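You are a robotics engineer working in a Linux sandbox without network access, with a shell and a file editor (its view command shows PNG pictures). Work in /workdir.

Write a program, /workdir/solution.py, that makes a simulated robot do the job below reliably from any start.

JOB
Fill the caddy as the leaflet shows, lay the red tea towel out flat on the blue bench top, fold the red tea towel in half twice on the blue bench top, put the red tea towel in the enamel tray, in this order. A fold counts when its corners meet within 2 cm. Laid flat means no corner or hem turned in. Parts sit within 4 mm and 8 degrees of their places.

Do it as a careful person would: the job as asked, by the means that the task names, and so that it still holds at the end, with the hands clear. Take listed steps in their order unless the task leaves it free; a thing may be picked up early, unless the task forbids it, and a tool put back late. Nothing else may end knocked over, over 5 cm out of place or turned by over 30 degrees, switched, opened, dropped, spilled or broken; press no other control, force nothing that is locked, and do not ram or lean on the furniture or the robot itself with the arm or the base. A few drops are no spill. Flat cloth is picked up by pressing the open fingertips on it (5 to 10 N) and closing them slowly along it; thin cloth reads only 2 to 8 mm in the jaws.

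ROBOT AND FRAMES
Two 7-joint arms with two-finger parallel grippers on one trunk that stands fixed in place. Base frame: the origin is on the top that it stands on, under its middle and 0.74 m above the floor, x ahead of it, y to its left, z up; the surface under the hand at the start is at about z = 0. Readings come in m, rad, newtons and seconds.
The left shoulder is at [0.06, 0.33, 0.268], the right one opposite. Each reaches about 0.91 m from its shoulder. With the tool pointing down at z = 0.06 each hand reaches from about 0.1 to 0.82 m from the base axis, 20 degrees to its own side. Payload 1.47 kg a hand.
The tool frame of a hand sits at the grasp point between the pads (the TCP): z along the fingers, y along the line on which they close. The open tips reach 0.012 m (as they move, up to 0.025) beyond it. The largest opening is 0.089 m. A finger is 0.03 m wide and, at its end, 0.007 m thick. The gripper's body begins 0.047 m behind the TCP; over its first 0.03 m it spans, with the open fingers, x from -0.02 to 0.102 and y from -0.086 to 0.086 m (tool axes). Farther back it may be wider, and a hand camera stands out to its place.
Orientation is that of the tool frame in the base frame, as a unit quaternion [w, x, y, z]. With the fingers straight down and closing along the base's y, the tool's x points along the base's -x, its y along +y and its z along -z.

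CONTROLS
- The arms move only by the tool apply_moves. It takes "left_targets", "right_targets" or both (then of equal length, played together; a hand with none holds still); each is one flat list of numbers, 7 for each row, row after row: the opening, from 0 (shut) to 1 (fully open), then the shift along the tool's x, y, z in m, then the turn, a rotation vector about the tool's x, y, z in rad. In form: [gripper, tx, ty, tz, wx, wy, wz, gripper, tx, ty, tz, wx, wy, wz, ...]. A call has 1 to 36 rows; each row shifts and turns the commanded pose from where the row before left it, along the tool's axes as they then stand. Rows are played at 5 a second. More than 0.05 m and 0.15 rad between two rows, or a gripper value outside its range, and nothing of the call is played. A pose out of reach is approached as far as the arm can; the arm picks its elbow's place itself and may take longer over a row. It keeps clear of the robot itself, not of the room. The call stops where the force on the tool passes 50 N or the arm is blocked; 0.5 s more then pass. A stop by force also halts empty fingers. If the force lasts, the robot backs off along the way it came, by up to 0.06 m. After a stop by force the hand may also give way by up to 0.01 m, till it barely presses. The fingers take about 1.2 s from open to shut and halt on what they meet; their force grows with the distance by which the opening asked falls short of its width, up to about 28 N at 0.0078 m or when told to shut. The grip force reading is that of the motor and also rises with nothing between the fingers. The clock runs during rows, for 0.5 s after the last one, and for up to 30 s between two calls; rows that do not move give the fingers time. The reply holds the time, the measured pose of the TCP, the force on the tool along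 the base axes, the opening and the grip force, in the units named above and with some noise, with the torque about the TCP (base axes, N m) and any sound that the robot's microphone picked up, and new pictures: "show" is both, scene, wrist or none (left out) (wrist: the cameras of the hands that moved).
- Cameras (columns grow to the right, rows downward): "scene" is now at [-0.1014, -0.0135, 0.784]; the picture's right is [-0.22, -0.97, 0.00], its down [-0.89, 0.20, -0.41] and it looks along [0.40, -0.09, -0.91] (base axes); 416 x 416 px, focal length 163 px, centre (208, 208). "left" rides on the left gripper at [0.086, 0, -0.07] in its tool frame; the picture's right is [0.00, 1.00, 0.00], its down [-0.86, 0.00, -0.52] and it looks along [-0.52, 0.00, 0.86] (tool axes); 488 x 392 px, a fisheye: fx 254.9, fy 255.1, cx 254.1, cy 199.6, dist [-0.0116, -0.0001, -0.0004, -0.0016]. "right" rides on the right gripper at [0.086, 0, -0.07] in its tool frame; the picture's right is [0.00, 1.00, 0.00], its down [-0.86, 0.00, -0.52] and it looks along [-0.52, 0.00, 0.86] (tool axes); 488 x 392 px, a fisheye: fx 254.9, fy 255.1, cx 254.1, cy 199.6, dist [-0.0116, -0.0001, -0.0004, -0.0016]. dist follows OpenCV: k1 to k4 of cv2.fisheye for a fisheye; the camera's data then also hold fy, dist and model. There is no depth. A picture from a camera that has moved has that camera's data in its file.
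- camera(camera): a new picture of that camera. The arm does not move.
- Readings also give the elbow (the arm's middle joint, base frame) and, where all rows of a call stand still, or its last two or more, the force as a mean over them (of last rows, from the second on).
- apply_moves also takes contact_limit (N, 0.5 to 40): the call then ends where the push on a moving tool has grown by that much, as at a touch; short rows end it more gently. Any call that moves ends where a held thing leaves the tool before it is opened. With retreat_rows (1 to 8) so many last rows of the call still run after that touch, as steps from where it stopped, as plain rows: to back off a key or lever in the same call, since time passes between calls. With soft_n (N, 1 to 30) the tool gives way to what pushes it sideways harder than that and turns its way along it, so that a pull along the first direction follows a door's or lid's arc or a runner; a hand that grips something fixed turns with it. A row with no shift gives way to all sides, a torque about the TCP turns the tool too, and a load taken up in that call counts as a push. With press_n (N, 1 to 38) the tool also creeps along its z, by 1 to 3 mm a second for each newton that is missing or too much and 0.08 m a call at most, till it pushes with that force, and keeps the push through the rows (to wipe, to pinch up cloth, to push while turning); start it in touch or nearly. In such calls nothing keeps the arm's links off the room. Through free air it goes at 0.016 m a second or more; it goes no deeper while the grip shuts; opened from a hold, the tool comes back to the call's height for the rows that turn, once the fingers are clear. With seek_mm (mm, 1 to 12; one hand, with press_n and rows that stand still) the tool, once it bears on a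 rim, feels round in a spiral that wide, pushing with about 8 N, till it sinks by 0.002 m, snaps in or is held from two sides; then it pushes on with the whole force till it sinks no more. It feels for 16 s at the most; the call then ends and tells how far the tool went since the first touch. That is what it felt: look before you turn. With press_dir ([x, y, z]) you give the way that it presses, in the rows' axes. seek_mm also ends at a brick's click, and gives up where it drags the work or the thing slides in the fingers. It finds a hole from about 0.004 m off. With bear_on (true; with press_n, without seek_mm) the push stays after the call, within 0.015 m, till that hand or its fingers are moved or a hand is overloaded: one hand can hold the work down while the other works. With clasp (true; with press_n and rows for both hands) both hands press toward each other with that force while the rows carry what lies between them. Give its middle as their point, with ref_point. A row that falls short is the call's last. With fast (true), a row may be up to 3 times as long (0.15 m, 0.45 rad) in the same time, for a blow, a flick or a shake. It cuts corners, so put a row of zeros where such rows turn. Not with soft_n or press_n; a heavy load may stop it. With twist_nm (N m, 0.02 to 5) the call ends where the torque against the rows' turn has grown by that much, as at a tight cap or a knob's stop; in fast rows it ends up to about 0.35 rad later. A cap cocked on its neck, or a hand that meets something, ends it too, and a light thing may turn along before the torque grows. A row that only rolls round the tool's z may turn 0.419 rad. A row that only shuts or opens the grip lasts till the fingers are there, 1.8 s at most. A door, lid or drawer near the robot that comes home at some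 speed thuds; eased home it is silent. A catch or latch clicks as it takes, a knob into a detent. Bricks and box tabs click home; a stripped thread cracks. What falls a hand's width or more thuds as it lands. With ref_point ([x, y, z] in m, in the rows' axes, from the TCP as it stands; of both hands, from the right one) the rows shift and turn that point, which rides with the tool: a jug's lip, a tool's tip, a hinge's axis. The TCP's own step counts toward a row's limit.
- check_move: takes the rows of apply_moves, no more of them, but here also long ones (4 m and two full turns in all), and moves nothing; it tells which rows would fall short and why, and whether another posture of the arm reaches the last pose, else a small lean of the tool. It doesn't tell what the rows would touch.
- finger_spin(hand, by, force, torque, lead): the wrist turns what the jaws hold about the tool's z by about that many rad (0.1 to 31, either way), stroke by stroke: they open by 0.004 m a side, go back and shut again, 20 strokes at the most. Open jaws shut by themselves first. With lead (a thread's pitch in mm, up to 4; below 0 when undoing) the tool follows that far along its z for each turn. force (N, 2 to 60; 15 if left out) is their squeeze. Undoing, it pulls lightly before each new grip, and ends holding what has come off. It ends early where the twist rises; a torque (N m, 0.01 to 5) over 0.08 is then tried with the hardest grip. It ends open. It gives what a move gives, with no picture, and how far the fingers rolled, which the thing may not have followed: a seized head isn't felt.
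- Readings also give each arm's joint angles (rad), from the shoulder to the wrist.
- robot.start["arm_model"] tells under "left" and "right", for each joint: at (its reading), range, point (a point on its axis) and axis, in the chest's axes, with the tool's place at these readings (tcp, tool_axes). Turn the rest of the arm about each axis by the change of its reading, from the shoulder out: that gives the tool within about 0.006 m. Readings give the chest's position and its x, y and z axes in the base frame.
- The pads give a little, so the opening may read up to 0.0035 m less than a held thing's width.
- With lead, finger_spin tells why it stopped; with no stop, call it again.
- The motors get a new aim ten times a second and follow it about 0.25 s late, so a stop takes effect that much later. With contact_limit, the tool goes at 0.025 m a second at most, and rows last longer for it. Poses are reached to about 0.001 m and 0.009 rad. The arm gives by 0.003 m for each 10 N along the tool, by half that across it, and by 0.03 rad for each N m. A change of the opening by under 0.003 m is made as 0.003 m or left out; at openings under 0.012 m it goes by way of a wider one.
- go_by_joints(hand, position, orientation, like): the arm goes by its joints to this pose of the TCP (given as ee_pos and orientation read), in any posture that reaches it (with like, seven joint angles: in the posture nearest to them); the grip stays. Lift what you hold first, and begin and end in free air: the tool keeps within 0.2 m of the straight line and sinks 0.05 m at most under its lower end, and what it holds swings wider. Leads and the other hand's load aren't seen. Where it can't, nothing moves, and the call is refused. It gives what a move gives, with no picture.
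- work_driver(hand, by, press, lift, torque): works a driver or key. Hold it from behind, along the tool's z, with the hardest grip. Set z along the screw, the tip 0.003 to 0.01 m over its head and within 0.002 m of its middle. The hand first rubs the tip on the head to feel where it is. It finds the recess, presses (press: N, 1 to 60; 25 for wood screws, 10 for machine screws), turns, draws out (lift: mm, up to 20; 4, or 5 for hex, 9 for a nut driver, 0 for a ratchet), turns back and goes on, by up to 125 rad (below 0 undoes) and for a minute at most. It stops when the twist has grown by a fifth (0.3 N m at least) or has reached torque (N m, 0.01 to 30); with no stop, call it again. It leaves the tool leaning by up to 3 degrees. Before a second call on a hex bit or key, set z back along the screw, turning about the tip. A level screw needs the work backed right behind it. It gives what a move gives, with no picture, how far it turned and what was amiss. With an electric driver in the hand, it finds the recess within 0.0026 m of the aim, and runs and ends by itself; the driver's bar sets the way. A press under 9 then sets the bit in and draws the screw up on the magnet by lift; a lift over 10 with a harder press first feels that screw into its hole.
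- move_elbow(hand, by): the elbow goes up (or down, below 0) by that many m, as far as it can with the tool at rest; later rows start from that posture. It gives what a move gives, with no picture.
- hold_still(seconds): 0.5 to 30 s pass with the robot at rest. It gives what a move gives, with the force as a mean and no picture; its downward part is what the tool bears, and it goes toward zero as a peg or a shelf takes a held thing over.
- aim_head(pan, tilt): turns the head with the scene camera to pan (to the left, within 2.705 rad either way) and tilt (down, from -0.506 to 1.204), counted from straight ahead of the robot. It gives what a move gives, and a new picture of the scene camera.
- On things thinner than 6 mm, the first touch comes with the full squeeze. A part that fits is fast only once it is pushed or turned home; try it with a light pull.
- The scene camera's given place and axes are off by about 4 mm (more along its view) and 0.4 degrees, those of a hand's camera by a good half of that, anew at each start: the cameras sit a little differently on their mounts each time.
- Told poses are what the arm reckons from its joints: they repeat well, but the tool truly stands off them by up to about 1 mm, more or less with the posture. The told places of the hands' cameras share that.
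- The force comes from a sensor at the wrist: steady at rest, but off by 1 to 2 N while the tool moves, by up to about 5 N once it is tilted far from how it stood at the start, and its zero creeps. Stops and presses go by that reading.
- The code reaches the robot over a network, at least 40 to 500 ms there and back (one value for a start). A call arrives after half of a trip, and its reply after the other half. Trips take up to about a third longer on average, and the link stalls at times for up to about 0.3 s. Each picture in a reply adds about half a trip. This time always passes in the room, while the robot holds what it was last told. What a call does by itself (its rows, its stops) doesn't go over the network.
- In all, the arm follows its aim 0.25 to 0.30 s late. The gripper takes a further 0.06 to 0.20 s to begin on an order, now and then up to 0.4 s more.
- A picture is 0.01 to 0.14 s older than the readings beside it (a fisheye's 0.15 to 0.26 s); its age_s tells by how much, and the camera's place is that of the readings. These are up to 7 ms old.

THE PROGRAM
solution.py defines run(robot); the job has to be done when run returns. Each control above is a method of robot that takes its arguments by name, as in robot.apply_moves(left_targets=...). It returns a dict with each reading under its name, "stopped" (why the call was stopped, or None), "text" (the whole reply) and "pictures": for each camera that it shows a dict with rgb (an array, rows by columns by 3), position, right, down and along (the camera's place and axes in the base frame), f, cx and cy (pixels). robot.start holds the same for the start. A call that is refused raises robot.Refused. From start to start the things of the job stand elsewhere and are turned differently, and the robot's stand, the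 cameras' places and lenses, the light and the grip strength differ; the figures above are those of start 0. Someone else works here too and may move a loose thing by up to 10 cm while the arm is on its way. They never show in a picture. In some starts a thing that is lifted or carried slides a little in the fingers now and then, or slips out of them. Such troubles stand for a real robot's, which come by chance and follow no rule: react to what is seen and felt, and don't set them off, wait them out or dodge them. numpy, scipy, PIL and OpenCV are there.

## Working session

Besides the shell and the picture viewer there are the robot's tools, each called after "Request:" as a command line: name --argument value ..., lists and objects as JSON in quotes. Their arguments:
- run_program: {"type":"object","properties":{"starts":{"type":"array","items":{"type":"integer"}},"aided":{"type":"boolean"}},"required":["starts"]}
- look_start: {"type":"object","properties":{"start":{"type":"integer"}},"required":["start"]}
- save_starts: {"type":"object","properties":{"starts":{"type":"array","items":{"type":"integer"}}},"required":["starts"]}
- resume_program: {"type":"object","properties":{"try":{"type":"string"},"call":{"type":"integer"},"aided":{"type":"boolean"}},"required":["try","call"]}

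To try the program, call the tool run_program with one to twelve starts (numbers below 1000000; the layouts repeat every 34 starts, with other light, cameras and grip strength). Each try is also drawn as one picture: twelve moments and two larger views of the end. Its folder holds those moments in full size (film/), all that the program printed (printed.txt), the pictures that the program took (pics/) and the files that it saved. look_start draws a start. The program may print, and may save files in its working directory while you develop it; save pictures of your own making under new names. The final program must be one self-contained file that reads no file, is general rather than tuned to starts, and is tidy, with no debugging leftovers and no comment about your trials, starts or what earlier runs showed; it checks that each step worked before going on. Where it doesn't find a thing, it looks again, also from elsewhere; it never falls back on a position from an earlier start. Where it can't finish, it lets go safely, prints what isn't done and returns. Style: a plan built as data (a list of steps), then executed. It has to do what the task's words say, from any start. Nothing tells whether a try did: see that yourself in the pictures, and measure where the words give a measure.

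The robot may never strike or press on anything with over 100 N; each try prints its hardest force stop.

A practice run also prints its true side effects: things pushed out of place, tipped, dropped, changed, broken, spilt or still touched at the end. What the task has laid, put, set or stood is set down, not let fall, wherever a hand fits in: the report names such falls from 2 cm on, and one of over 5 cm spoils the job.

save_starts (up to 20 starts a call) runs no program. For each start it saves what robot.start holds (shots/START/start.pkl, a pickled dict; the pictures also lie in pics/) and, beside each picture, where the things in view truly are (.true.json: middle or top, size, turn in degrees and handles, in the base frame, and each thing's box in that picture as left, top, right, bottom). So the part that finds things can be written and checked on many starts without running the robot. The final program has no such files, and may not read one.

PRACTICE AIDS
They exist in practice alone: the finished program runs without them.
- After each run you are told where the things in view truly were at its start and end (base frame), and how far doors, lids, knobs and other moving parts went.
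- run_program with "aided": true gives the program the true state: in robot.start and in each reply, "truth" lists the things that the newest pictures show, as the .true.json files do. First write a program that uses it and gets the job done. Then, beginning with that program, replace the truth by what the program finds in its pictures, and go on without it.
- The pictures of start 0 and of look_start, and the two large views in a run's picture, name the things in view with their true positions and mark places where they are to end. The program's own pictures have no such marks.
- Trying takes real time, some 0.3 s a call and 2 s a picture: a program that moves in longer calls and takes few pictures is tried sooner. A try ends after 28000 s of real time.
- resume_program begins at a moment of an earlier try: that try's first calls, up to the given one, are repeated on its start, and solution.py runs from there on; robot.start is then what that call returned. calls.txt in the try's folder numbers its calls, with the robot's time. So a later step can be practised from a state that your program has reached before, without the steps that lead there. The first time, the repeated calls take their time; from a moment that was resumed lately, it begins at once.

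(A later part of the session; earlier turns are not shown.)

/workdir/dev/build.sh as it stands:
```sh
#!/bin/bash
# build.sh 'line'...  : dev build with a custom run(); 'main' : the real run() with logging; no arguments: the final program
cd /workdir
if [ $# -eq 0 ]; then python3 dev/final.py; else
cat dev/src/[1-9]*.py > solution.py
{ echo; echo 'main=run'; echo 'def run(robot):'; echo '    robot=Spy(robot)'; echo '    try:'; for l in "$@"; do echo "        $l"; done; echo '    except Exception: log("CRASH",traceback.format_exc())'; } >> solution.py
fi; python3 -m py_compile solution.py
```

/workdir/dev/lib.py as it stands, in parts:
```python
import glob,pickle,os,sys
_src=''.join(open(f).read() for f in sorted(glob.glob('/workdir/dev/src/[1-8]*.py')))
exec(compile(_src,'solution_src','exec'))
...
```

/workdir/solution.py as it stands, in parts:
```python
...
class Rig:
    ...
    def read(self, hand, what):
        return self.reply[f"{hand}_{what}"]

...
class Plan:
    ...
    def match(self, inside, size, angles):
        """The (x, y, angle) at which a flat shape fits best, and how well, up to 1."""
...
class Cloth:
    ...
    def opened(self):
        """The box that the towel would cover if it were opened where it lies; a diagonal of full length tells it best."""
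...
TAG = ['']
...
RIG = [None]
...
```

```bash
cd /workdir; cat dev/src/99_debug.py dev/f7.py dev/f8.py dev/sum.py
```

```text
# ======== development only
import pickle, traceback, time
np.set_printoptions(precision=4, suppress=True, linewidth=200)
LOG = open('log.txt', 'w', buffering=1)
def log(*a): print(*a, file=LOG)
TRUTH = {}
SHOTS = []
class Spy:
    def __init__(s, robot):
        s.r = robot; s.start = robot.start; s.Refused = robot.Refused; s.n = 0; s.last = robot.start
        TRUTH.update({t['name']: t for t in robot.start.get('truth', [])})
    def __getattr__(s, name):
        def call(**kw):
            try: r = getattr(s.r, name)(**kw)
            except s.Refused as e:
                log('  >> REFUSED', name, e); raise
            s.n += 1
            TRUTH.update({t['name']: t for t in r.get('truth', [])})
            if name == 'camera':
                SHOTS.append(dict(mount=RIG[0].mount.get(kw['camera']) if RIG[0] else None, n=s.n, cam=kw['camera'], truth=dict(TRUTH), seen=[t['name'] for t in r.get('truth', [])], tag=TAG[0],
                                  state={k: v for k, v in s.last.items() if k.startswith(('left_', 'right_'))}))
                log('  #%d pic %d %s' % (s.n, len(SHOTS) - 1, kw['camera']))
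                pickle.dump(SHOTS, open('shots.pkl', 'wb'))
            else:
                s.last = r
                for l in r['text'].split('\n'):
                    if not l.startswith(('left_', 'right_', 'clock', 'chest', 'head', 'left joints', 'right joints', 'hardest', 'stops so')): log('  >>', l)
                for h in HANDS:
                    if kw.get('hand') == h or h + '_targets' in kw:
                        log('  #%d' % s.n, name[:5], h[0], r[h + '_ee_pos'], 'F', r[h + '_ft_force'], 'w', r[h + '_gripper_width'], r[h + '_finger_force'], 't', r['clock'], 'elb', np.round(r[h + '_elbow'], 2))
            return r
        return call
TAG = ['']
def error(part, found):
    t = TRUTH.get(part.name)
    if not t or found is None: return ''
    return 'err %s tilt %s' % (np.round(1000 * (found.foot + found.axis * part.kind.height / 2 - t['centre']), 1), t.get('tilt'))
def dev_fill(rig):
    rig.travel(LEFT, Pose(vec(0.35, 0.25, 0.3), down(0)))
    f = Filling(rig)
    for part in LEAFLET: f.put(part)
    return f

def dev_topple(rig, which):
    rig.travel(LEFT, Pose(vec(0.35, 0.25, 0.3), down(0)))
    f = Filling(rig)
    for i, part in enumerate(LEAFLET):
        if i in which:
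            f.survey()
            point = f.loose[part].foot + part.kind.grip_z * UP
            g = f.roomiest(part, [(Pose(point, down(yaw, rad(22)), 0.06), 0.001 * abs(yaw - 2 * np.sin(100 * point[0]))) for yaw in rad(np.arange(-150, 121, 15))])
            f.take(part, g)
            d = vec(ray(yaw_of(g.axes)), 0); R = spin(np.cross(d, UP) * rad(42))
            foot = f.loose[part].foot + 0.014 * UP + 0.03 * d
            rig.shift([RIGHT], 0.014 * UP)
            rig.move({RIGHT: [Pose(foot + R @ (part.kind.grip_z * UP), R @ g.axes)]})
            rig.shift([RIGHT], 0, width=0.07); rig.rise([RIGHT], 0.2); rig.robot.hold_still(seconds=2)
            f.loose = {}; log("TOPPLED", part.name, -d)
        f.put(part)

RIG = [None]
def tcorn(): return np.array(TRUTH['red tea towel']['own_corners'])
def note(cloth=None, tag=''):
    if 'red tea towel' not in TRUTH: return
    t = TRUTH['red tea towel']; c = tcorn(); d = lambda i, j: int(1000 * length(c[i] - c[j]))
    log("TOWEL", TAG[0], tag, (1000 * c).round().astype(int).tolist(), 'open', t.get('lies_open'), 'top', t['top_z'], 'gaps 01 %d 32 %d | 03 %d 12 %d 02 %d 13 %d' % (d(0, 1), d(3, 2), d(0, 3), d(1, 2), d(0, 2), d(1, 3)))
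    if cloth is not None:
        log("  SEEN", cloth.whole, cloth.box.centre, '%.1f' % np.degrees(cloth.box.angle), cloth.box.size, (1000 * cloth.corners).round().astype(int).tolist())
def error_tray(box):
    t = TRUTH.get('enamel tray')
    return (box.centre, box.angle) if not t else ((1000 * (box.centre - t['centre'][:2])).round(1), np.degrees(box.angle))
def peek(tag, default=None):
    RIG[0].look(RIGHT); note(None, tag)
    if default is not None:
        c = tcorn(); log("  GUESS", default); return (c[0, :2] + c[1, :2]) / 2
def dev_known(rig):
    """a Filling as it is after its job, from pictures"""
    RIG[0] = rig; f = Filling(rig)
    f.views = f.look_round(LOOKOUTS[0]); f.sheet = find_sheet(f.views)
    k = TRUTH['sauce caddy']; f.caddy = vec(k['centre'][:2], rad((k['yaw'] % 180) - 90)); f.placed = list(LEAFLET)
    return f
def dev_towel(rig, f, steps=('lay_flat', 'fold_lengthwise', 'turn_strip', 'fold_across', 'turn_stack', 'put_in_tray'), w=None):
    RIG[0] = rig; w = w or Folding(rig, f)
    for step in steps:
        TAG[0] = step; log("STEP", step, 'call', rig.robot.n); getattr(w, step)()
    return w
def dev_resume(rig, see=None):
    """a Folding as it was in the resumed run"""
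    RIG[0] = rig; f = Filling.__new__(Filling); f.rig = rig; w = Folding(rig, f)
    if 'enamel tray' not in TRUTH or 'sauce caddy' not in TRUTH: rig.robot.camera(camera='scene'); SHOTS.clear()
    here = vec(TRUTH['enamel tray']['centre'][:2], TRUTH['sauce caddy']['centre'][:2])
    key, mount, w.edge, yaw = min(KNOWN, key=lambda k: length(here - k[0]))
    rig.mount[RIGHT] = np.array(mount); w.tray = Box(here[:2], rad((yaw + 45) % 90 - 45), TRAY_SIZE)
    k = TRUTH['sauce caddy']; ring = Box(here[2:], rad(k['yaw']), np.array(k['size'][:2])).sides().reshape(-1, 2)
    f.obstacles = lambda *a, **k: at_height(at_height(ring, 0), 0.004)
    log("RESUME", here, w.edge, w.tray.angle); note()
    return w
# fold 2: held length against the error
import sys,re,glob,ast,numpy as np
for d in sorted(sum([glob.glob('/workdir/runs/%s_start*'%r) for r in sys.argv[1:]],[])):
    L=open(d+'/log.txt').read(); i=L.rfind('STEP fold the towel in half again'); 
    if i<0: i=L.rfind('STEP fold_across')
    j=L.find('STEP',i+5)
    if i<0: continue
    T=lambda s:[np.array(ast.literal_eval(m)) for m in re.findall(r'TOWEL .*? (\[\[.*?\]\])',s)]
    if len(T(L[i:j]))<2: continue
    pre=T(L[:i])[-1]; ov,en=T(L[i:j])[0],T(L[i:j])[-1]; k=L.find('BELOW',i)
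    P=[1000*np.array(p.split(','),float) for p in re.findall(r'apply r \[(.*?)\]',L[i:j])]
    po=1000*np.array(re.findall(r'apply r \[(.*?)\]',L[i:k])[-1].split(','),float); pl=1000*np.array(re.findall(r'apply r \[(.*?)\]',L[k:j])[0].split(','),float)
    g=L.find('GRIP',i); ps=1000*np.array(re.findall(r'apply r \[(.*?)\]',L[i:g])[-1].split(','),float)
    edge=1000*float(re.findall(r'EDGE (\S+)',L)[-1]) if 'EDGE' in L else 600
    f=lambda v:' '.join('%3d'%round(x) for x in v)
    print(d.split('/')[-1].replace('_start',':'),'over',f(pre[2:,0]-edge),'droop',f(pre[2:,2]),'len',f([pre[2:,0].mean()-pre[:2,0].mean()]),'tcp-near',f([ps[0]-pre[:2,0].mean()]),'| held',f(ov[2]-po),',',f(ov[3]-po),'| un',f(pl[0]-en[2:,0]),'land-low',f([pl[0]-ov[:2,0].mean()]),'lowmove',f([(en-ov)[:2,0].mean()]),'| e',f((en[2:].mean(0)-en[:2].mean(0))[:2]), re.findall(r'GRIP \[(.*?)\]',L[i:j]))
# stack: gaps after fold 2, at the edge and in the tray
import sys,re,glob,ast,numpy as np
from scipy.spatial.distance import pdist
for d in sorted(sum([glob.glob('/workdir/runs/%s_start*'%r) for r in sys.argv[1:]],[])):
    L=open(d+'/log.txt').read(); i=max(L.rfind("STEP turn the towel's hems"),L.rfind('STEP turn_stack')); j=max(L.rfind('STEP put the towel in'),L.rfind('STEP put_in_tray'))
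    if i<0 or j<0: continue
    T=lambda s:[np.array(ast.literal_eval(m)) for m in re.findall(r'TOWEL .*? (\[\[.*?\]\])',s)]
    if not T(L[j:]): continue
    a,b,c=T(L[:i])[-1],T(L[i:j])[-1],T(L[j:])[-1]; f=lambda v:' '.join('%3d'%round(x) for x in v)
    S=lambda s:re.findall(r'SEEN .*\] (\S+) \[(.*?)\] \[\[',s)[-1]
    edge=1000*float(re.findall(r'EDGE (\S+)',L)[-1]) if 'EDGE' in L else 600
    print(d.split('/')[-1].replace('_start',':'),'gaps',f([pdist(x).max() for x in (a,b,c)]),'edge %d'%edge,'over',f(b[:,0]-edge),'droop',f(b[:,2]),re.findall(r'OUT (\S+)',L[i:j]),'grip',re.findall(r'GRIP \[(.*?)\]',L[j:])[0],'end z',f(c[:,2]),S(L[:i])[1],'|',S(L)[1],re.findall('RIM (.*)',L))
# one line per start of a batch
import sys,re,glob,ast,numpy as np
for d in sorted(glob.glob('/workdir/runs/%s_start*'%sys.argv[1]),key=lambda s:int(s.split('start')[1])):
    L=open(d+'/log.txt').read()
    def last(tag):
        m=re.findall(r'TOWEL %s  (\[\[.*?\]\]) open ([\d.]+) top ([\d.]+)'%tag,L)
        return (np.array(ast.literal_eval(m[-1][0])),m[-1][1],m[-1][2]) if m else None
    gap=lambda c:max(np.linalg.norm(a-b) for a in c for b in c)
    o=[d.split('start')[1]]
    f=last('lay the towel out flat')
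    if f: o.append('flat %s/%s n%d'%(f[1],f[2],L.count('SQUARE')))
    o.append('short '+''.join(re.findall(r'SHORT (.*)',L)[1:]).replace('.',''))
    f=last('fold the towel in half')
    if f: o.append('f1 %s %s'%(f[0][0]-f[0][1],f[0][3]-f[0][2]))
    o.append('out '+','.join(re.findall(r'OUT (\S+)',L)).replace('0.0',''))
    f=last('fold the towel in half again')
    if f: o.append('f2 %d'%gap(f[0]))
    f=last('put the towel in the tray')
    if f: o.append('end %d top %s rim %s g %s'%(gap(f[0]),f[2],re.findall(r'RIM (\S+)',L)[-1:],re.findall(r'GRIP \[(\S+)\]',L)[-1]))
    o+=[x[:70] for x in re.findall(r'^(?:TROUBLE|RETRY|CRASH|FAILED).*',L,re.M)]
    print(re.sub(r'\[ +','[',re.sub(' +',' ',' | '.join(o))))
```

View /workdir/start0/pics/000_scene.png

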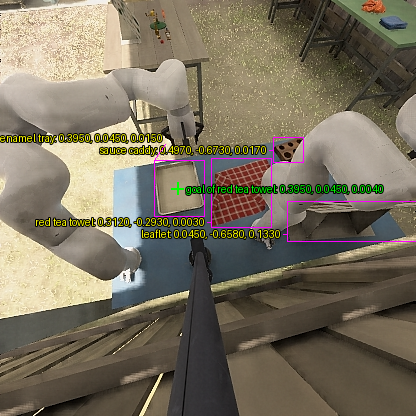

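```bash
cd /workdir; cat > dev/final.py <<'EOF'
# builds the final program: the sources without the statements that serve development only
import glob,re,ast
files=sorted(glob.glob('/workdir/dev/src/[1-8]*.py'))+['/workdir/dev/src/90_main.py']
text=''.join(open(f).read() for f in files)
DEV=re.compile(r'^\s*(log\(|note\(|peek\(|TAG\[0\] =|RIG\[0\] =|(if|for) [^#]*: log\()')
out=[l for l in text.split('\n') if not DEV.match(l)]
text='\n'.join(out)
tree=ast.parse(text)
names={n.id for n in ast.walk(tree) if isinstance(n,ast.Name)}
assert not names&{'log','note','peek','TAG','RIG','TRUTH','error_tray','traceback'},names&{'log','note','peek','TAG','RIG','TRUTH','error_tray','traceback'}
assert 'truth' not in text and 'open(' not in text.replace('opened(','').replace('_open(','')
open('/workdir/solution.py','w').write(text)
# unused names
defs=[n.name for n in ast.walk(tree) if isinstance(n,(ast.FunctionDef,ast.ClassDef))]
defs+=[t.id for n in tree.body if isinstance(n,ast.Assign) for x in n.targets for t in ast.walk(x) if isinstance(t,ast.Name)]
defs+=[a.asname or a.name for n in tree.body if isinstance(n,(ast.Import,ast.ImportFrom)) for a in n.names]
for d in sorted(set(defs)):
    if not d.startswith('__') and len(re.findall(r'\b%s\b'%re.escape(d),text))<2: print('unused',d)
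print(len(out),'lines; longest',max(map(len,out)),'; over 120:',sum(len(l)>120 for l in out))
EOF
dev/build.sh; python3 -m pyflakes solution.py 2>&1 | head; grep -n "error" solution.py | head -20
```

```text
unused run
1374 lines; longest 145 ; over 120: 24
python3.13: No module named pyflakes
128:            error = vec(pose.point - tool.point, rotvec_of(pose.axes @ tool.axes.T))
131:                error = vec(error, np.clip(swing - (points[3] - points[1]) @ side, -0.02, 0.02))
133:            if np.abs(error).max() < 5e-4:
135:            step = jacobian.T @ np.linalg.solve(jacobian @ jacobian.T + 1e-4 * np.eye(len(error)), error)
1184:            errors = np.linalg.norm(cloth.corners - goal.corners(), axis=1)
1191:            elif errors.max() > 0.011:
```

```bash
cd /workdir; cp solution.py dev/final_v1.py
```

```text
(no output)
```

Request:
run_program --starts '[1022,1023,1025,1026,1029,1031,1033,1035,1037,1039,1040,1041]'

```text
start 1022: the program ran to its end; ended at 553 s after 295 calls; force stops 0; side effects: none; picture: runs/093_start1022/film.png
truly, at the start (base frame, m): sauce caddy middle [0.481, -0.634, 0.017], turned 99.0 degrees; tomato sauce bottle middle [0.223, -0.537, 0.065], turned 164.0 degrees; mustard bottle middle [0.32, -0.835, 0.065], turned 127.0 degrees; relish bottle middle [0.25, -0.711, 0.065], turned 68.0 degrees; salt pot middle [0.521, -0.788, 0.035], turned -81.0 degrees; pepper pot middle [0.414, -0.846, 0.035], turned 29.0 degrees; herb pot middle [0.307, -0.634, 0.035], turned -90.0 degrees; red tea towel middle [0.318, -0.291, 0.003], its own corners [[0.39, -0.25, 0.002], [0.133, -0.088, 0.004], [0.307, -0.316, 0.002], [0.498, -0.494, 0.004]], 72% lying open; blue bench top top [0.24, -0.3, 0.0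], turned 90.0 degrees; towel tray top [0.395, 0.045, 0.004], turned 90.0 degrees; leaflet middle [0.069, -0.622, 0.133], turned 87.0 degrees; enamel tray middle [0.395, 0.045, 0.015], turned 90.0 degrees
truly, at the end (base frame, m): sauce caddy middle [0.485, -0.633, 0.017], turned 98.0 degrees; mustard bottle middle [0.454, -0.639, 0.073], turned 122.0 degrees; relish bottle middle [0.447, -0.576, 0.073], turned 60.0 degrees; pepper pot middle [0.517, -0.629, 0.043], turned 36.0 degrees; herb pot middle [0.508, -0.568, 0.043], turned -82.0 degrees; red tea towel middle [0.413, 0.049, 0.009], its own corners [[0.533, 0.111, 0.006], [0.527, 0.115, 0.005], [0.526, 0.111, 0.01], [0.525, 0.111, 0.008]], 27% lying open; blue bench top top [0.24, -0.3, 0.0], turned 90.0 degrees; towel tray top [0.395, 0.045, 0.004], turned 90.0 degrees; enamel tray middle [0.395, 0.045, 0.015], turned 90.0 degrees
The caddy is filled, and the towel lies folded in the tray.

start 1023: the program ran to its end; ended at 549 s after 254 calls; force stops 0; side effects: none; picture: runs/093_start1023/film.png
truly, at the start (base frame, m): sauce caddy middle [0.506, -0.653, 0.017], turned 86.0 degrees; tomato sauce bottle middle [0.224, -0.671, 0.065], turned -95.0 degrees; mustard bottle middle [0.308, -0.792, 0.065], turned -123.0 degrees; relish bottle middle [0.15, -0.44, 0.065], turned -43.0 degrees; salt pot middle [0.212, -0.778, 0.035], turned -10.0 degrees; pepper pot middle [0.39, -0.646, 0.035], turned -39.0 degrees; herb pot middle [0.352, -0.578, 0.035], turned -52.0 degrees; red tea towel middle [0.331, -0.295, 0.003], its own corners [[0.404, -0.256, 0.002], [0.152, -0.087, 0.004], [0.318, -0.319, 0.002], [0.505, -0.503, 0.004]], 72% lying open; blue bench top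 top [0.24, -0.3, 0.0], turned 90.0 degrees; towel tray top [0.395, 0.045, 0.004], turned 90.0 degrees; leaflet middle [0.017, -0.722, 0.133], turned 94.0 degrees; enamel tray middle [0.395, 0.045, 0.015], turned 90.0 degrees
truly, at the end (base frame, m): sauce caddy middle [0.506, -0.654, 0.017], turned 85.0 degrees; mustard bottle middle [0.474, -0.652, 0.073], turned -128.0 degrees; relish bottle middle [0.48, -0.589, 0.073], turned -49.0 degrees; herb pot middle [0.541, -0.595, 0.043], turned -86.0 degrees; red tea towel middle [0.409, 0.046, 0.01], its own corners [[0.521, 0.117, 0.007], [0.518, 0.115, 0.005], [0.518, 0.109, 0.011], [0.524, 0.113, 0.009]], 26% lying open; blue bench top top [0.24, -0.3, 0.0], turned 90.0 degrees; towel tray top [0.395, 0.045, 0.004], turned 90.0 degrees; enamel tray middle [0.395, 0.045, 0.015], turned 90.0 degrees
The caddy is filled, and the towel lies folded in the tray.

start 1025: the program ran to its end; ended at 137 s after 90 calls; force stops 0; side effects: none; picture: runs/093_start1025/film.png
truly, at the start (base frame, m): sauce caddy middle [0.489, -0.702, 0.017], turned 72.0 degrees; tomato sauce bottle middle [0.545, -0.511, 0.065], turned 68.0 degrees; mustard bottle middle [0.377, -0.495, 0.065], turned -7.0 degrees; relish bottle middle [0.251, -0.675, 0.065], turned 42.0 degrees; salt pot middle [0.307, -0.471, 0.035], turned 157.0 degrees; pepper pot middle [0.173, -0.419, 0.035], turned -152.0 degrees; herb pot middle [0.357, -0.771, 0.035], turned 91.0 degrees; red tea towel middle [0.373, -0.258, 0.003], its own corners [[0.445, -0.219, 0.002], [0.19, -0.054, 0.004], [0.361, -0.283, 0.002], [0.551, -0.463, 0.004]], 72% lying open; blue bench top top [0.24, -0.25, 0.0], turned 90.0 degrees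; towel tray top [0.395, 0.095, 0.004], turned 90.0 degrees; leaflet middle [0.065, -0.679, 0.133], turned 81.0 degrees; enamel tray middle [0.395, 0.095, 0.015], turned 90.0 degrees
truly, at the end (base frame, m): sauce caddy middle [0.489, -0.702, 0.017], turned 72.0 degrees; tomato sauce bottle middle [0.442, -0.755, 0.073], turned 65.0 degrees; mustard bottle middle [0.46, -0.692, 0.073], turned -9.0 degrees; relish bottle middle [0.48, -0.632, 0.073], turned 39.0 degrees; salt pot middle [0.307, -0.471, 0.035], turned 157.0 degrees; pepper pot middle [0.173, -0.419, 0.035], turned -152.0 degrees; herb pot middle [0.54, -0.651, 0.043], turned 119.0 degrees; red tea towel middle [0.373, -0.258, 0.003], its own corners [[0.445, -0.219, 0.002], [0.19, -0.054, 0.004], [0.361, -0.283, 0.002], [0.551, -0.463, 0.004]], 72% lying open; blue bench top top [0.24, -0.25, 0.0], turned 90.0 degrees; towel tray top [0.395, 0.095, 0.004], turned 90.0 degrees; leaflet middle [0.065, -0.679, 0.133], turned 81.0 degrees
Stopped: the arms have no room for a move. Not done: put the pepper pot in the caddy; put the salt pot in the caddy; lay the towel out flat; fold the towel in half; turn the folded towel to the bench's edge; fold the towel in half again; turn the towel's hems to the bench's edge; put the towel in the tray.

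start 1026: the program ran to its end; ended at 575 s after 263 calls; force stops 0; side effects: none; picture: runs/093_start1026/film.png
truly, at the start (base frame, m): sauce caddy middle [0.489, -0.563, 0.017], turned 93.0 degrees; tomato sauce bottle middle [0.322, -0.533, 0.065], turned 14.0 degrees; mustard bottle middle [0.385, -0.569, 0.065], turned 88.0 degrees; relish bottle middle [0.344, -0.417, 0.065], turned -19.0 degrees; salt pot middle [0.267, -0.712, 0.035], turned -92.0 degrees; pepper pot middle [0.355, -0.724, 0.035], turned 61.0 degrees; herb pot middle [0.385, -0.648, 0.035], turned 36.0 degrees; red tea towel middle [0.398, -0.201, 0.003], its own corners [[0.471, -0.161, 0.002], [0.216, 0.004, 0.004], [0.387, -0.227, 0.002], [0.575, -0.407, 0.003]], 72% lying open; blue bench top top [0.24, -0.2, 0.0], turned 90.0 degrees; towel tray top [0.395, 0.145, 0.004], turned 90.0 degrees; leaflet middle [0.113, -0.644, 0.133], turned 85.0 degrees; enamel tray middle [0.395, 0.145, 0.015], turned 90.0 degrees
truly, at the end (base frame, m): sauce caddy middle [0.489, -0.562, 0.017], turned 92.0 degrees; red tea towel middle [0.409, 0.147, 0.008], its own corners [[0.522, 0.223, 0.007], [0.525, 0.218, 0.005], [0.505, 0.225, 0.01], [0.518, 0.221, 0.009]], 26% lying open; blue bench top top [0.24, -0.2, 0.0], turned 90.0 degrees; towel tray top [0.395, 0.145, 0.004], turned 90.0 degrees; enamel tray middle [0.395, 0.145, 0.015], turned 90.0 degrees
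The caddy is filled, and the towel lies folded in the tray.

start 1029: the program ran to its end; ended at 477 s after 246 calls; force stops 0; side effects: none; picture: runs/093_start1029/film.png
truly, at the start (base frame, m): sauce caddy middle [0.518, -0.706, 0.017], turned 90.0 degrees; tomato sauce bottle middle [0.241, -0.764, 0.065], turned 98.0 degrees; mustard bottle middle [0.301, -0.841, 0.065], turned 71.0 degrees; relish bottle middle [0.266, -0.614, 0.065], turned 148.0 degrees; salt pot middle [0.469, -0.566, 0.035], turned -85.0 degrees; pepper pot middle [0.272, -0.547, 0.035], turned 138.0 degrees; herb pot middle [0.313, -0.483, 0.035], turned 79.0 degrees; red tea towel middle [0.403, -0.296, 0.003], its own corners [[0.475, -0.258, 0.002], [0.227, -0.085, 0.004], [0.389, -0.321, 0.002], [0.574, -0.506, 0.004]], 72% lying open; blue bench top top [0.24, -0.3, 0.0], turned 90.0 degrees; towel tray top [0.395, 0.045, 0.004], turned 90.0 degrees; leaflet middle [0.067, -0.619, 0.133], turned 90.0 degrees; enamel tray middle [0.395, 0.045, 0.015], turned 90.0 degrees
truly, at the end (base frame, m): sauce caddy middle [0.519, -0.706, 0.017], turned 90.0 degrees; relish bottle middle [0.488, -0.642, 0.073], turned 152.0 degrees; herb pot middle [0.551, -0.644, 0.043], turned 81.0 degrees; red tea towel middle [0.403, 0.049, 0.008], its own corners [[0.514, 0.12, 0.006], [0.51, 0.121, 0.005], [0.51, 0.128, 0.01], [0.513, 0.127, 0.008]], 27% lying open; blue bench top top [0.24, -0.3, 0.0], turned 90.0 degrees; towel tray top [0.395, 0.045, 0.004], turned 90.0 degrees; enamel tray middle [0.395, 0.045, 0.015], turned 90.0 degrees
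The caddy is filled, and the towel lies folded in the tray.

start 1031: the program ran to its end; ended at 528 s after 272 calls; force stops 0; side effects: none; picture: runs/093_start1031/film.png
truly, at the start (base frame, m): sauce caddy middle [0.511, -0.638, 0.017], turned 93.0 degrees; tomato sauce bottle middle [0.344, -0.475, 0.065], turned 144.0 degrees; mustard bottle middle [0.334, -0.633, 0.065], turned -9.0 degrees; relish bottle middle [0.301, -0.559, 0.065], turned -144.0 degrees; salt pot middle [0.391, -0.752, 0.035], turned -5.0 degrees; pepper pot middle [0.327, -0.784, 0.035], turned -114.0 degrees; herb pot middle [0.394, -0.572, 0.035], turned -89.0 degrees; red tea towel middle [0.364, -0.24, 0.003], its own corners [[0.436, -0.199, 0.002], [0.18, -0.036, 0.004], [0.352, -0.265, 0.002], [0.543, -0.443, 0.004]], 72% lying open; blue bench top top [0.24, -0.25, 0.0], turned 90.0 degrees; towel tray top [0.395, 0.095, 0.004], turned 90.0 degrees; leaflet middle [0.08, -0.7, 0.133], turned 93.0 degrees; enamel tray middle [0.395, 0.095, 0.015], turned 90.0 degrees
truly, at the end (base frame, m): sauce caddy middle [0.513, -0.638, 0.017], turned 94.0 degrees; relish bottle middle [0.478, -0.579, 0.073], turned -125.0 degrees; herb pot middle [0.54, -0.572, 0.043], turned -131.0 degrees; red tea towel middle [0.405, 0.095, 0.009], its own corners [[0.513, 0.173, 0.005], [0.515, 0.168, 0.005], [0.503, 0.178, 0.01], [0.506, 0.175, 0.008]], 27% lying open; blue bench top top [0.24, -0.25, 0.0], turned 90.0 degrees; towel tray top [0.395, 0.095, 0.004], turned 90.0 degrees; enamel tray middle [0.395, 0.095, 0.015], turned 90.0 degrees
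The caddy is filled, and the towel lies folded in the tray.

start 1033: the program ran to its end; ended at 532 s after 269 calls; force stops 0; side effects: none; picture: runs/093_start1033/film.png
truly, at the start (base frame, m): sauce caddy middle [0.472, -0.648, 0.017], turned 73.0 degrees; tomato sauce bottle middle [0.31, -0.563, 0.065], turned 94.0 degrees; mustard bottle middle [0.153, -0.676, 0.065], turned 65.0 degrees; relish bottle middle [0.23, -0.688, 0.065], turned 122.0 degrees; salt pot middle [0.314, -0.471, 0.035], turned -11.0 degrees; pepper pot middle [0.327, -0.787, 0.035], turned 63.0 degrees; herb pot middle [0.228, -0.552, 0.035], turned 58.0 degrees; red tea towel middle [0.344, -0.295, 0.003], its own corners [[0.417, -0.255, 0.002], [0.162, -0.089, 0.004], [0.332, -0.32, 0.002], [0.521, -0.501, 0.004]], 72% lying open; blue bench top top [0.24, -0.3, 0.0], turned 90.0 degrees; towel tray top [0.395, 0.045, 0.004], turned 90.0 degrees; leaflet middle [-0.001, -0.63, 0.133], turned 88.0 degrees; enamel tray middle [0.395, 0.045, 0.015], turned 90.0 degrees
truly, at the end (base frame, m): sauce caddy middle [0.472, -0.648, 0.017], turned 73.0 degrees; mustard bottle middle [0.442, -0.638, 0.073], turned 63.0 degrees; relish bottle middle [0.461, -0.579, 0.073], turned 150.0 degrees; herb pot middle [0.52, -0.598, 0.043], turned 56.0 degrees; red tea towel middle [0.409, 0.049, 0.009], its own corners [[0.52, 0.116, 0.006], [0.519, 0.121, 0.005], [0.518, 0.115, 0.01], [0.52, 0.118, 0.008]], 26% lying open; blue bench top top [0.24, -0.3, 0.0], turned 90.0 degrees; towel tray top [0.395, 0.045, 0.004], turned 90.0 degrees; enamel tray middle [0.395, 0.045, 0.015], turned 90.0 degrees
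The caddy is filled, and the towel lies folded in the tray.

start 1035: the program ran to its end; ended at 465 s after 235 calls; force stops 0; side effects: none; picture: runs/093_start1035/film.png
truly, at the start (base frame, m): sauce caddy middle [0.5, -0.667, 0.017], turned 92.0 degrees; tomato sauce bottle middle [0.204, -0.533, 0.065], turned 179.0 degrees; mustard bottle middle [0.347, -0.828, 0.065], turned 150.0 degrees; relish bottle middle [0.296, -0.674, 0.065], turned -2.0 degrees; salt pot middle [0.244, -0.852, 0.035], turned 86.0 degrees; pepper pot middle [0.311, -0.761, 0.035], turned 142.0 degrees; herb pot middle [0.368, -0.598, 0.035], turned -159.0 degrees; red tea towel middle [0.396, -0.306, 0.003], its own corners [[0.471, -0.271, 0.002], [0.228, -0.089, 0.004], [0.383, -0.33, 0.002], [0.559, -0.523, 0.004]], 72% lying open; blue bench top top [0.24, -0.3, 0.0], turned 90.0 degrees; towel tray top [0.395, 0.045, 0.004], turned 90.0 degrees; enamel tray middle [0.395, 0.045, 0.015], turned 90.0 degrees; leaflet middle [0.049, -0.62, 0.133], turned 91.0 degrees
truly, at the end (base frame, m): sauce caddy middle [0.5, -0.667, 0.017], turned 92.0 degrees; relish bottle middle [0.467, -0.606, 0.073], turned -5.0 degrees; herb pot middle [0.53, -0.602, 0.043], turned 158.0 degrees; red tea towel middle [0.407, 0.048, 0.009], its own corners [[0.513, 0.125, 0.007], [0.513, 0.122, 0.005], [0.508, 0.131, 0.01], [0.512, 0.127, 0.008]], 26% lying open; blue bench top top [0.24, -0.3, 0.0], turned 90.0 degrees; towel tray top [0.395, 0.045, 0.004], turned 90.0 degrees; enamel tray middle [0.395, 0.045, 0.015], turned 90.0 degrees
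The caddy is filled, and the towel lies folded in the tray.

start 1037: the program ran to its end; ended at 510 s after 262 calls; force stops 0; side effects: none; picture: runs/093_start1037/film.png
truly, at the start (base frame, m): sauce caddy middle [0.491, -0.7, 0.017], turned 91.0 degrees; tomato sauce bottle middle [0.237, -0.473, 0.065], turned 1.0 degrees; mustard bottle middle [0.316, -0.602, 0.065], turned -119.0 degrees; relish bottle middle [0.221, -0.671, 0.065], turned 163.0 degrees; salt pot middle [0.287, -0.844, 0.035], turned 158.0 degrees; pepper pot middle [0.347, -0.791, 0.035], turned -107.0 degrees; herb pot middle [0.311, -0.69, 0.035], turned 20.0 degrees; red tea towel middle [0.389, -0.313, 0.003], its own corners [[0.463, -0.278, 0.002], [0.221, -0.096, 0.004], [0.375, -0.337, 0.002], [0.552, -0.53, 0.004]], 72% lying open; blue bench top top [0.24, -0.3, 0.0], turned 90.0 degrees; towel tray top [0.395, 0.045, 0.004], turned 90.0 degrees; leaflet middle [0.033, -0.635, 0.133], turned 82.0 degrees; enamel tray middle [0.395, 0.045, 0.015], turned 90.0 degrees
truly, at the end (base frame, m): sauce caddy middle [0.491, -0.7, 0.017], turned 91.0 degrees; herb pot middle [0.522, -0.636, 0.043], turned 22.0 degrees; red tea towel middle [0.407, 0.047, 0.009], its own corners [[0.516, 0.121, 0.007], [0.516, 0.119, 0.005], [0.509, 0.127, 0.01], [0.511, 0.126, 0.008]], 27% lying open; blue bench top top [0.24, -0.3, 0.0], turned 90.0 degrees; towel tray top [0.395, 0.045, 0.004], turned 90.0 degrees; enamel tray middle [0.395, 0.045, 0.015], turned 90.0 degrees
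The caddy is filled, and the towel lies folded in the tray.

start 1039: the program ran to its end; ended at 488 s after 245 calls; force stops 0; side effects: none; picture: runs/093_start1039/film.png
truly, at the start (base frame, m): sauce caddy middle [0.495, -0.703, 0.017], turned -94.0 degrees; tomato sauce bottle middle [0.136, -0.453, 0.065], turned 166.0 degrees; mustard bottle middle [0.255, -0.672, 0.065], turned 27.0 degrees; relish bottle middle [0.213, -0.467, 0.065], turned -10.0 degrees; salt pot middle [0.258, -0.746, 0.035], turned -152.0 degrees; pepper pot middle [0.363, -0.583, 0.035], turned -119.0 degrees; herb pot middle [0.291, -0.809, 0.035], turned -113.0 degrees; red tea towel middle [0.397, -0.291, 0.003], its own corners [[0.467, -0.248, 0.002], [0.205, -0.096, 0.004], [0.386, -0.317, 0.002], [0.584, -0.488, 0.003]], 73% lying open; blue bench top top [0.24, -0.3, 0.0], turned 90.0 degrees; towel tray top [0.395, 0.045, 0.004], turned 90.0 degrees; leaflet middle [0.08, -0.741, 0.133], turned 84.0 degrees; enamel tray middle [0.395, 0.045, 0.015], turned 90.0 degrees
truly, at the end (base frame, m): sauce caddy middle [0.496, -0.703, 0.017], turned -94.0 degrees; tomato sauce bottle middle [0.53, -0.644, 0.073], turned -108.0 degrees; red tea towel middle [0.408, 0.048, 0.008], its own corners [[0.523, 0.114, 0.006], [0.52, 0.118, 0.005], [0.514, 0.127, 0.009], [0.516, 0.123, 0.008]], 27% lying open; blue bench top top [0.24, -0.3, 0.0], turned 90.0 degrees; towel tray top [0.395, 0.045, 0.004], turned 90.0 degrees; enamel tray middle [0.395, 0.045, 0.015], turned 90.0 degrees
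The caddy is filled, and the towel lies folded in the tray.

start 1040: the program ran to its end; ended at 511 s after 264 calls; force stops 0; side effects: none; picture: runs/093_start1040/film.png
truly, at the start (base frame, m): sauce caddy middle [0.511, -0.697, 0.017], turned 85.0 degrees; tomato sauce bottle middle [0.308, -0.579, 0.065], turned 18.0 degrees; mustard bottle middle [0.347, -0.801, 0.065], turned 18.0 degrees; relish bottle middle [0.31, -0.718, 0.065], turned -4.0 degrees; salt pot middle [0.386, -0.68, 0.035], turned -44.0 degrees; pepper pot middle [0.303, -0.489, 0.035], turned 77.0 degrees; herb pot middle [0.213, -0.644, 0.035], turned 69.0 degrees; red tea towel middle [0.415, -0.304, 0.003], its own corners [[0.486, -0.263, 0.002], [0.228, -0.104, 0.005], [0.404, -0.329, 0.002], [0.597, -0.506, 0.004]], 72% lying open; blue bench top top [0.24, -0.3, 0.0], turned 90.0 degrees; towel tray top [0.395, 0.045, 0.004], turned 90.0 degrees; leaflet middle [0.044, -0.647, 0.133], turned 85.0 degrees; enamel tray middle [0.395, 0.045, 0.015], turned 90.0 degrees
truly, at the end (base frame, m): sauce caddy middle [0.511, -0.697, 0.017], turned 85.0 degrees; relish bottle middle [0.484, -0.632, 0.073], turned 5.0 degrees; herb pot middle [0.548, -0.636, 0.043], turned 65.0 degrees; red tea towel middle [0.408, 0.053, 0.009], its own corners [[0.517, 0.124, 0.006], [0.515, 0.126, 0.005], [0.516, 0.127, 0.01], [0.52, 0.126, 0.008]], 26% lying open; blue bench top top [0.24, -0.3, 0.0], turned 90.0 degrees; towel tray top [0.395, 0.045, 0.004], turned 90.0 degrees; enamel tray middle [0.395, 0.045, 0.015], turned 90.0 degrees
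The caddy is filled, and the towel lies folded in the tray.

start 1041: the program ran to its end; ended at 530 s after 263 calls; force stops 0; side effects: none; picture: runs/093_start1041/film.png
truly, at the start (base frame, m): sauce caddy middle [0.466, -0.78, 0.017], turned -93.0 degrees; tomato sauce bottle middle [0.505, -0.594, 0.065], turned -110.0 degrees; mustard bottle middle [0.344, -0.734, 0.065], turned 107.0 degrees; relish bottle middle [0.265, -0.634, 0.065], turned 17.0 degrees; salt pot middle [0.159, -0.756, 0.035], turned 46.0 degrees; pepper pot middle [0.375, -0.51, 0.035], turned -128.0 degrees; herb pot middle [0.276, -0.779, 0.035], turned 43.0 degrees; red tea towel middle [0.356, -0.285, 0.003], its own corners [[0.428, -0.244, 0.002], [0.171, -0.082, 0.004], [0.344, -0.31, 0.002], [0.536, -0.488, 0.004]], 72% lying open; blue bench top top [0.24, -0.3, 0.0], turned 90.0 degrees; towel tray top [0.395, 0.045, 0.004], turned 90.0 degrees; leaflet middle [0.007, -0.717, 0.133], turned 91.0 degrees; enamel tray middle [0.395, 0.045, 0.015], turned 90.0 degrees
truly, at the end (base frame, m): red tea towel middle [0.409, 0.048, 0.01], its own corners [[0.516, 0.121, 0.007], [0.515, 0.121, 0.005], [0.512, 0.13, 0.01], [0.516, 0.127, 0.008]], 26% lying open; blue bench top top [0.24, -0.3, 0.0], turned 90.0 degrees; towel tray top [0.395, 0.045, 0.004], turned 90.0 degrees; enamel tray middle [0.395, 0.045, 0.015], turned 90.0 degrees
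The caddy is filled, and the towel lies folded in the tray.
```

View /workdir/runs/093_start1025/film.png

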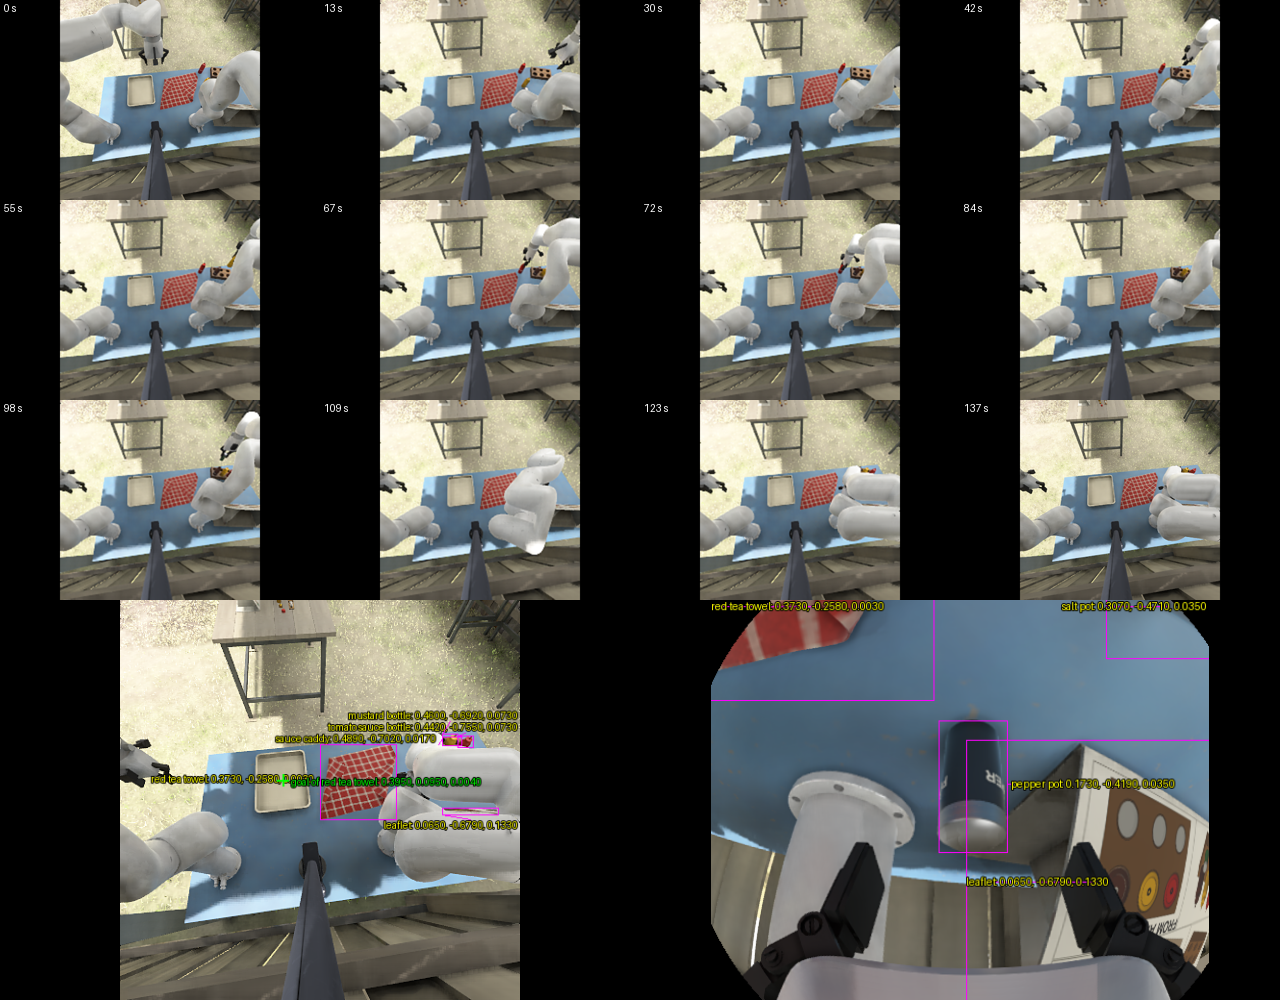

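```bash
cd /workdir; tail -n 22 runs/093_start1025/calls.txt | cut -c1-260; cat runs/093_start1025/printed.txt
```

```text
69 116.1 s apply_moves
70 117.3 s apply_moves
71 118.5 s apply_moves
72 119.6 s apply_moves
73 121.0 s apply_moves
74 122.0 s apply_moves
75 123.3 s apply_moves
76 124.3 s apply_moves
77 125.2 s apply_moves
78 126.2 s apply_moves
79 127.0 s apply_moves
80 128.0 s apply_moves
81 128.8 s apply_moves
82 129.8 s apply_moves
83 130.6 s apply_moves
84 131.7 s apply_moves
85 132.5 s apply_moves
86 133.5 s apply_moves
87 134.3 s apply_moves
88 135.3 s apply_moves
89 136.1 s apply_moves
90 137.2 s apply_moves
Stopped: the arms have no room for a move. Not done: put the pepper pot in the caddy; put the salt pot in the caddy; lay the towel out flat; fold the towel in half; turn the folded towel to the bench's edge; fold the towel in half again; turn the towel's hems to the bench's edge; put the towel in the tray.
```

```bash
cd /workdir; dev/build.sh 'main(robot)'; cat dev/mock.py | head -70
```

```text
exec(open('/workdir/dev/lib.py').read())
import sys,traceback
class Refused(Exception): pass
class Mock:
    Refused=Refused
    def __init__(s,l):
        s.start=start_of(l); s.st=dict(s.start); s.arms={h:Arm(s.start,h) for h in HANDS}; s.low={}; s.balls=None; s.tag=''; s.margin={}
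        for h in HANDS: s.set(h,np.array(s.st[h+'_joint angles']))
    def set(s,h,j):
        t,p,_=s.arms[h].links(j); x,y,z,w=Rotation.from_matrix(t.axes).as_quat()
        s.st.update({h+'_joint angles':j,h+'_ee_pos':t.point,h+'_orientation':[w,x,y,z]})
        lim=s.arms[h].limits; m=np.minimum(j-lim[:,0],lim[:,1]-j)
        if m.min()<0.0: s.margin[s.tag]=(h,int(m.argmin()),float(round(m.min(),2)))
        if s.balls is not None:
            c=clearance(t._replace(width=s.st[h+'_gripper_width']),s.balls)
            if c<s.low.get(s.tag,(1,))[0]: s.low[s.tag]=(float(round(c,3)),h[0],t.point.round(2).tolist())
    def apply_moves(s,**kw):
        for h in HANDS:
            if h+'_targets' not in kw: continue
            rows=np.reshape(kw[h+'_targets'],(-1,7)); j=s.st[h+'_joint angles']; t=s.arms[h].links(j)[0]; p,R=t.point,t.axes
            assert np.linalg.norm(rows[:,1:4],axis=1).max()<=0.05 and np.linalg.norm(rows[:,4:],axis=1).max()<=0.15,rows
            for r in rows:
                p=p+R@r[1:4]; R=R@spin(r[4:]); j=s.arms[h].solve(j,Pose(p,R)); s.st[h+'_gripper_width']=max(r[0]*OPEN,0.002); s.st[h+'_finger_force']=20; s.set(h,j)
        return dict(s.st,stopped=None,text='')
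    def go_by_joints(s,hand,position,orientation,like):
        s.set(hand,np.array(like)); return dict(s.st,stopped=None,text='')
def fake(box,cut=()):
    c=Cloth.__new__(Cloth); c.box=box; c.corners=box.corners(); c.whole=True; o=box.sides(100).reshape(-1,2)
    for k,n,d in cut:
        n=turned(n,box.angle); e=d-(box.corners()[k]-o)@n; o=o-np.maximum(e,0)[:,None]*n
    c.outline=c.raised_outline=o; return c
Rig.look=lambda s,h:None
def peek(tag,d=None): return d
def error_tray(b): pass
for l in map(int,sys.argv[1:]) if sys.argv[1:] else range(34):
    t=TR[l]; m=Mock(l); rig=Rig(m); f=Filling(rig); k=t['sauce caddy']; lf=t['leaflet']
    f.caddy=vec(k['centre'][:2],rad(k['yaw']%180-90)); f.placed=list(LEAFLET); a=rad(lf['yaw']-90); f.sheet=vec(lf['centre'][:2]+0.0965*ray(a),a)
    tray=Box(vec(t['enamel tray']['centre'][:2]),0.,TRAY_SIZE); m.balls=np.vstack([f.obstacles(),at_height(at_height(tray.sides(),0.028),0.002).reshape(-1,4)])
    find_tray=lambda v:tray; find_bench_edge=lambda v,y:t['blue bench top']['top'][0]+0.358
    w=Folding(rig,f); c=np.array(t['red tea towel']['own_corners'])[:,:2]; b0=Box((c[1]+c[3])/2,heading(c[1]-c[3])-np.arctan2(.31,.45)-rad(90),TOWEL_SIZE)
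    A=(0,vec(.363,.932),.112);B=(2,vec(-.58,-.815),.131); seq=[]
    def see(centre,height=0.38,yaw=0.):
        w.look(centre,height,yaw); n=len(seq); seq.append(0); g=Box(centre,0.,TOWEL_SIZE); m.tag='%s%d'%(step[:6],n)
        if step=='lay_flat': w.cloth=[lambda:fake(b0,[A,B]),lambda:fake(g,[A,B]),lambda:fake(g._replace(angle=.05)),lambda:fake(g._replace(centre=centre+(.009,.009))),lambda:fake(g._replace(angle=-.05)),lambda:fake(g)][n]()
        elif step=='fold_lengthwise' and n==6: w.cloth=fake(g._replace(centre=centre+(.003,0)))
        elif step=='fold_lengthwise': w.cloth=fake(Box(centre-(.048,0),0.,STRIP_SIZE))
        elif step=='turn_strip': w.cloth=fake(Box(centre,0.,STRIP_SIZE[::-1]))
        else: w.cloth=fake(Box(centre,0.,vec(.235,.165)))
        if n==1: w.goal=centre
        return w.cloth
    w.see=see; globals().update(corner_below=lambda v,e,o:e, overlap=lambda *a:0.02, log=lambda *a: print("   ",*a) if str(a[0]).startswith("ASIDE") and "-v" in os.environ.get("V","") else None)
    try:
        for step in ('lay_flat','fold_lengthwise','turn_strip','fold_across','turn_stack','put_in_tray'): getattr(w,step)()
        res='ok'
    except Failed as e: res='FAIL %s at %s %s'%(e,m.tag,'>'.join([x.name for x in traceback.extract_tb(e.__traceback__)][1:-1]))
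    if res!='ok' or m.margin or any(v[0]<-0.002 for v in m.low.values()): print(l,res,getattr(w,'goal',''),{k:v for k,v in m.low.items() if v[0]<-0.002},m.margin)
```

Request:
run_program --starts '[1025,1026]' --aided true

```text
start 1025: the program ran to its end; ended at 149 s after 97 calls; force stops 0; side effects: none; picture: runs/094_start1025/film.png
truly, at the start (base frame, m): sauce caddy middle [0.489, -0.702, 0.017], turned 72.0 degrees; tomato sauce bottle middle [0.545, -0.511, 0.065], turned 68.0 degrees; mustard bottle middle [0.377, -0.495, 0.065], turned -7.0 degrees; relish bottle middle [0.251, -0.675, 0.065], turned 42.0 degrees; salt pot middle [0.307, -0.471, 0.035], turned 157.0 degrees; pepper pot middle [0.173, -0.419, 0.035], turned -152.0 degrees; herb pot middle [0.357, -0.771, 0.035], turned 91.0 degrees; red tea towel middle [0.373, -0.258, 0.003], its own corners [[0.445, -0.219, 0.002], [0.19, -0.054, 0.004], [0.361, -0.283, 0.002], [0.551, -0.463, 0.004]], 72% lying open; blue bench top top [0.24, -0.25, 0.0], turned 90.0 degrees; towel tray top [0.395, 0.095, 0.004], turned 90.0 degrees; leaflet middle [0.065, -0.679, 0.133], turned 81.0 degrees; enamel tray middle [0.395, 0.095, 0.015], turned 90.0 degrees
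truly, at the end (base frame, m): sauce caddy middle [0.489, -0.702, 0.017], turned 72.0 degrees; tomato sauce bottle middle [0.442, -0.755, 0.073], turned 65.0 degrees; mustard bottle middle [0.461, -0.692, 0.073], turned -9.0 degrees; relish bottle middle [0.479, -0.633, 0.073], turned 39.0 degrees; salt pot middle [0.307, -0.471, 0.035], turned 157.0 degrees; pepper pot middle [0.173, -0.419, 0.035], turned -152.0 degrees; herb pot middle [0.54, -0.65, 0.043], turned -167.0 degrees; red tea towel middle [0.373, -0.258, 0.003], its own corners [[0.445, -0.219, 0.002], [0.19, -0.054, 0.004], [0.361, -0.283, 0.002], [0.551, -0.463, 0.004]], 72% lying open; blue bench top top [0.24, -0.25, 0.0], turned 90.0 degrees; towel tray top [0.395, 0.095, 0.004], turned 90.0 degrees; leaflet middle [0.065, -0.679, 0.133], turned 81.0 degrees
Stopped: the arms have no room for a move. Not done: put the pepper pot in the caddy; put the salt pot in the caddy; lay the towel out flat; fold the towel in half; turn the folded towel to the bench's edge; fold the towel in half again; turn the towel's hems to the bench's edge; put the towel in the tray.

start 1026: the program ran to its end; ended at 633 s after 299 calls; force stops 0; side effects: towel tray is still touched; red towel is still touched; picture: runs/094_start1026/film.png
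truly, at the start (base frame, m): sauce caddy middle [0.489, -0.563, 0.017], turned 93.0 degrees; tomato sauce bottle middle [0.322, -0.533, 0.065], turned 14.0 degrees; mustard bottle middle [0.385, -0.569, 0.065], turned 88.0 degrees; relish bottle middle [0.344, -0.417, 0.065], turned -19.0 degrees; salt pot middle [0.267, -0.712, 0.035], turned -92.0 degrees; pepper pot middle [0.355, -0.724, 0.035], turned 61.0 degrees; herb pot middle [0.385, -0.648, 0.035], turned 36.0 degrees; red tea towel middle [0.398, -0.201, 0.003], its own corners [[0.471, -0.161, 0.002], [0.216, 0.004, 0.004], [0.387, -0.227, 0.002], [0.575, -0.407, 0.003]], 72% lying open; blue bench top top [0.24, -0.2, 0.0], turned 90.0 degrees; towel tray top [0.395, 0.145, 0.004], turned 90.0 degrees; leaflet middle [0.113, -0.644, 0.133], turned 85.0 degrees; enamel tray middle [0.395, 0.145, 0.015], turned 90.0 degrees
truly, at the end (base frame, m): sauce caddy middle [0.489, -0.563, 0.017], turned 93.0 degrees; tomato sauce bottle middle [0.462, -0.627, 0.073], turned 13.0 degrees; mustard bottle middle [0.459, -0.566, 0.073], turned 80.0 degrees; relish bottle middle [0.455, -0.501, 0.073], turned -31.0 degrees; salt pot middle [0.523, -0.625, 0.043], turned -89.0 degrees; pepper pot middle [0.522, -0.562, 0.043], turned 122.0 degrees; herb pot middle [0.519, -0.5, 0.043], turned 174.0 degrees; red tea towel middle [0.428, 0.154, 0.009], its own corners [[0.543, 0.217, 0.008], [0.547, 0.214, 0.006], [0.53, 0.213, 0.017], [0.535, 0.212, 0.016]], 26% lying open; blue bench top top [0.24, -0.2, 0.0], turned 90.0 degrees; towel tray top [0.402, 0.145, 0.004], turned 90.0 degrees; enamel tray middle [0.402, 0.145, 0.015], turned 90.0 degrees
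Trying again to put the towel in the tray: a pose is out of the right arm's reach.
Stopped: a pose is out of the right arm's reach. Not done: put the towel in the tray.
```

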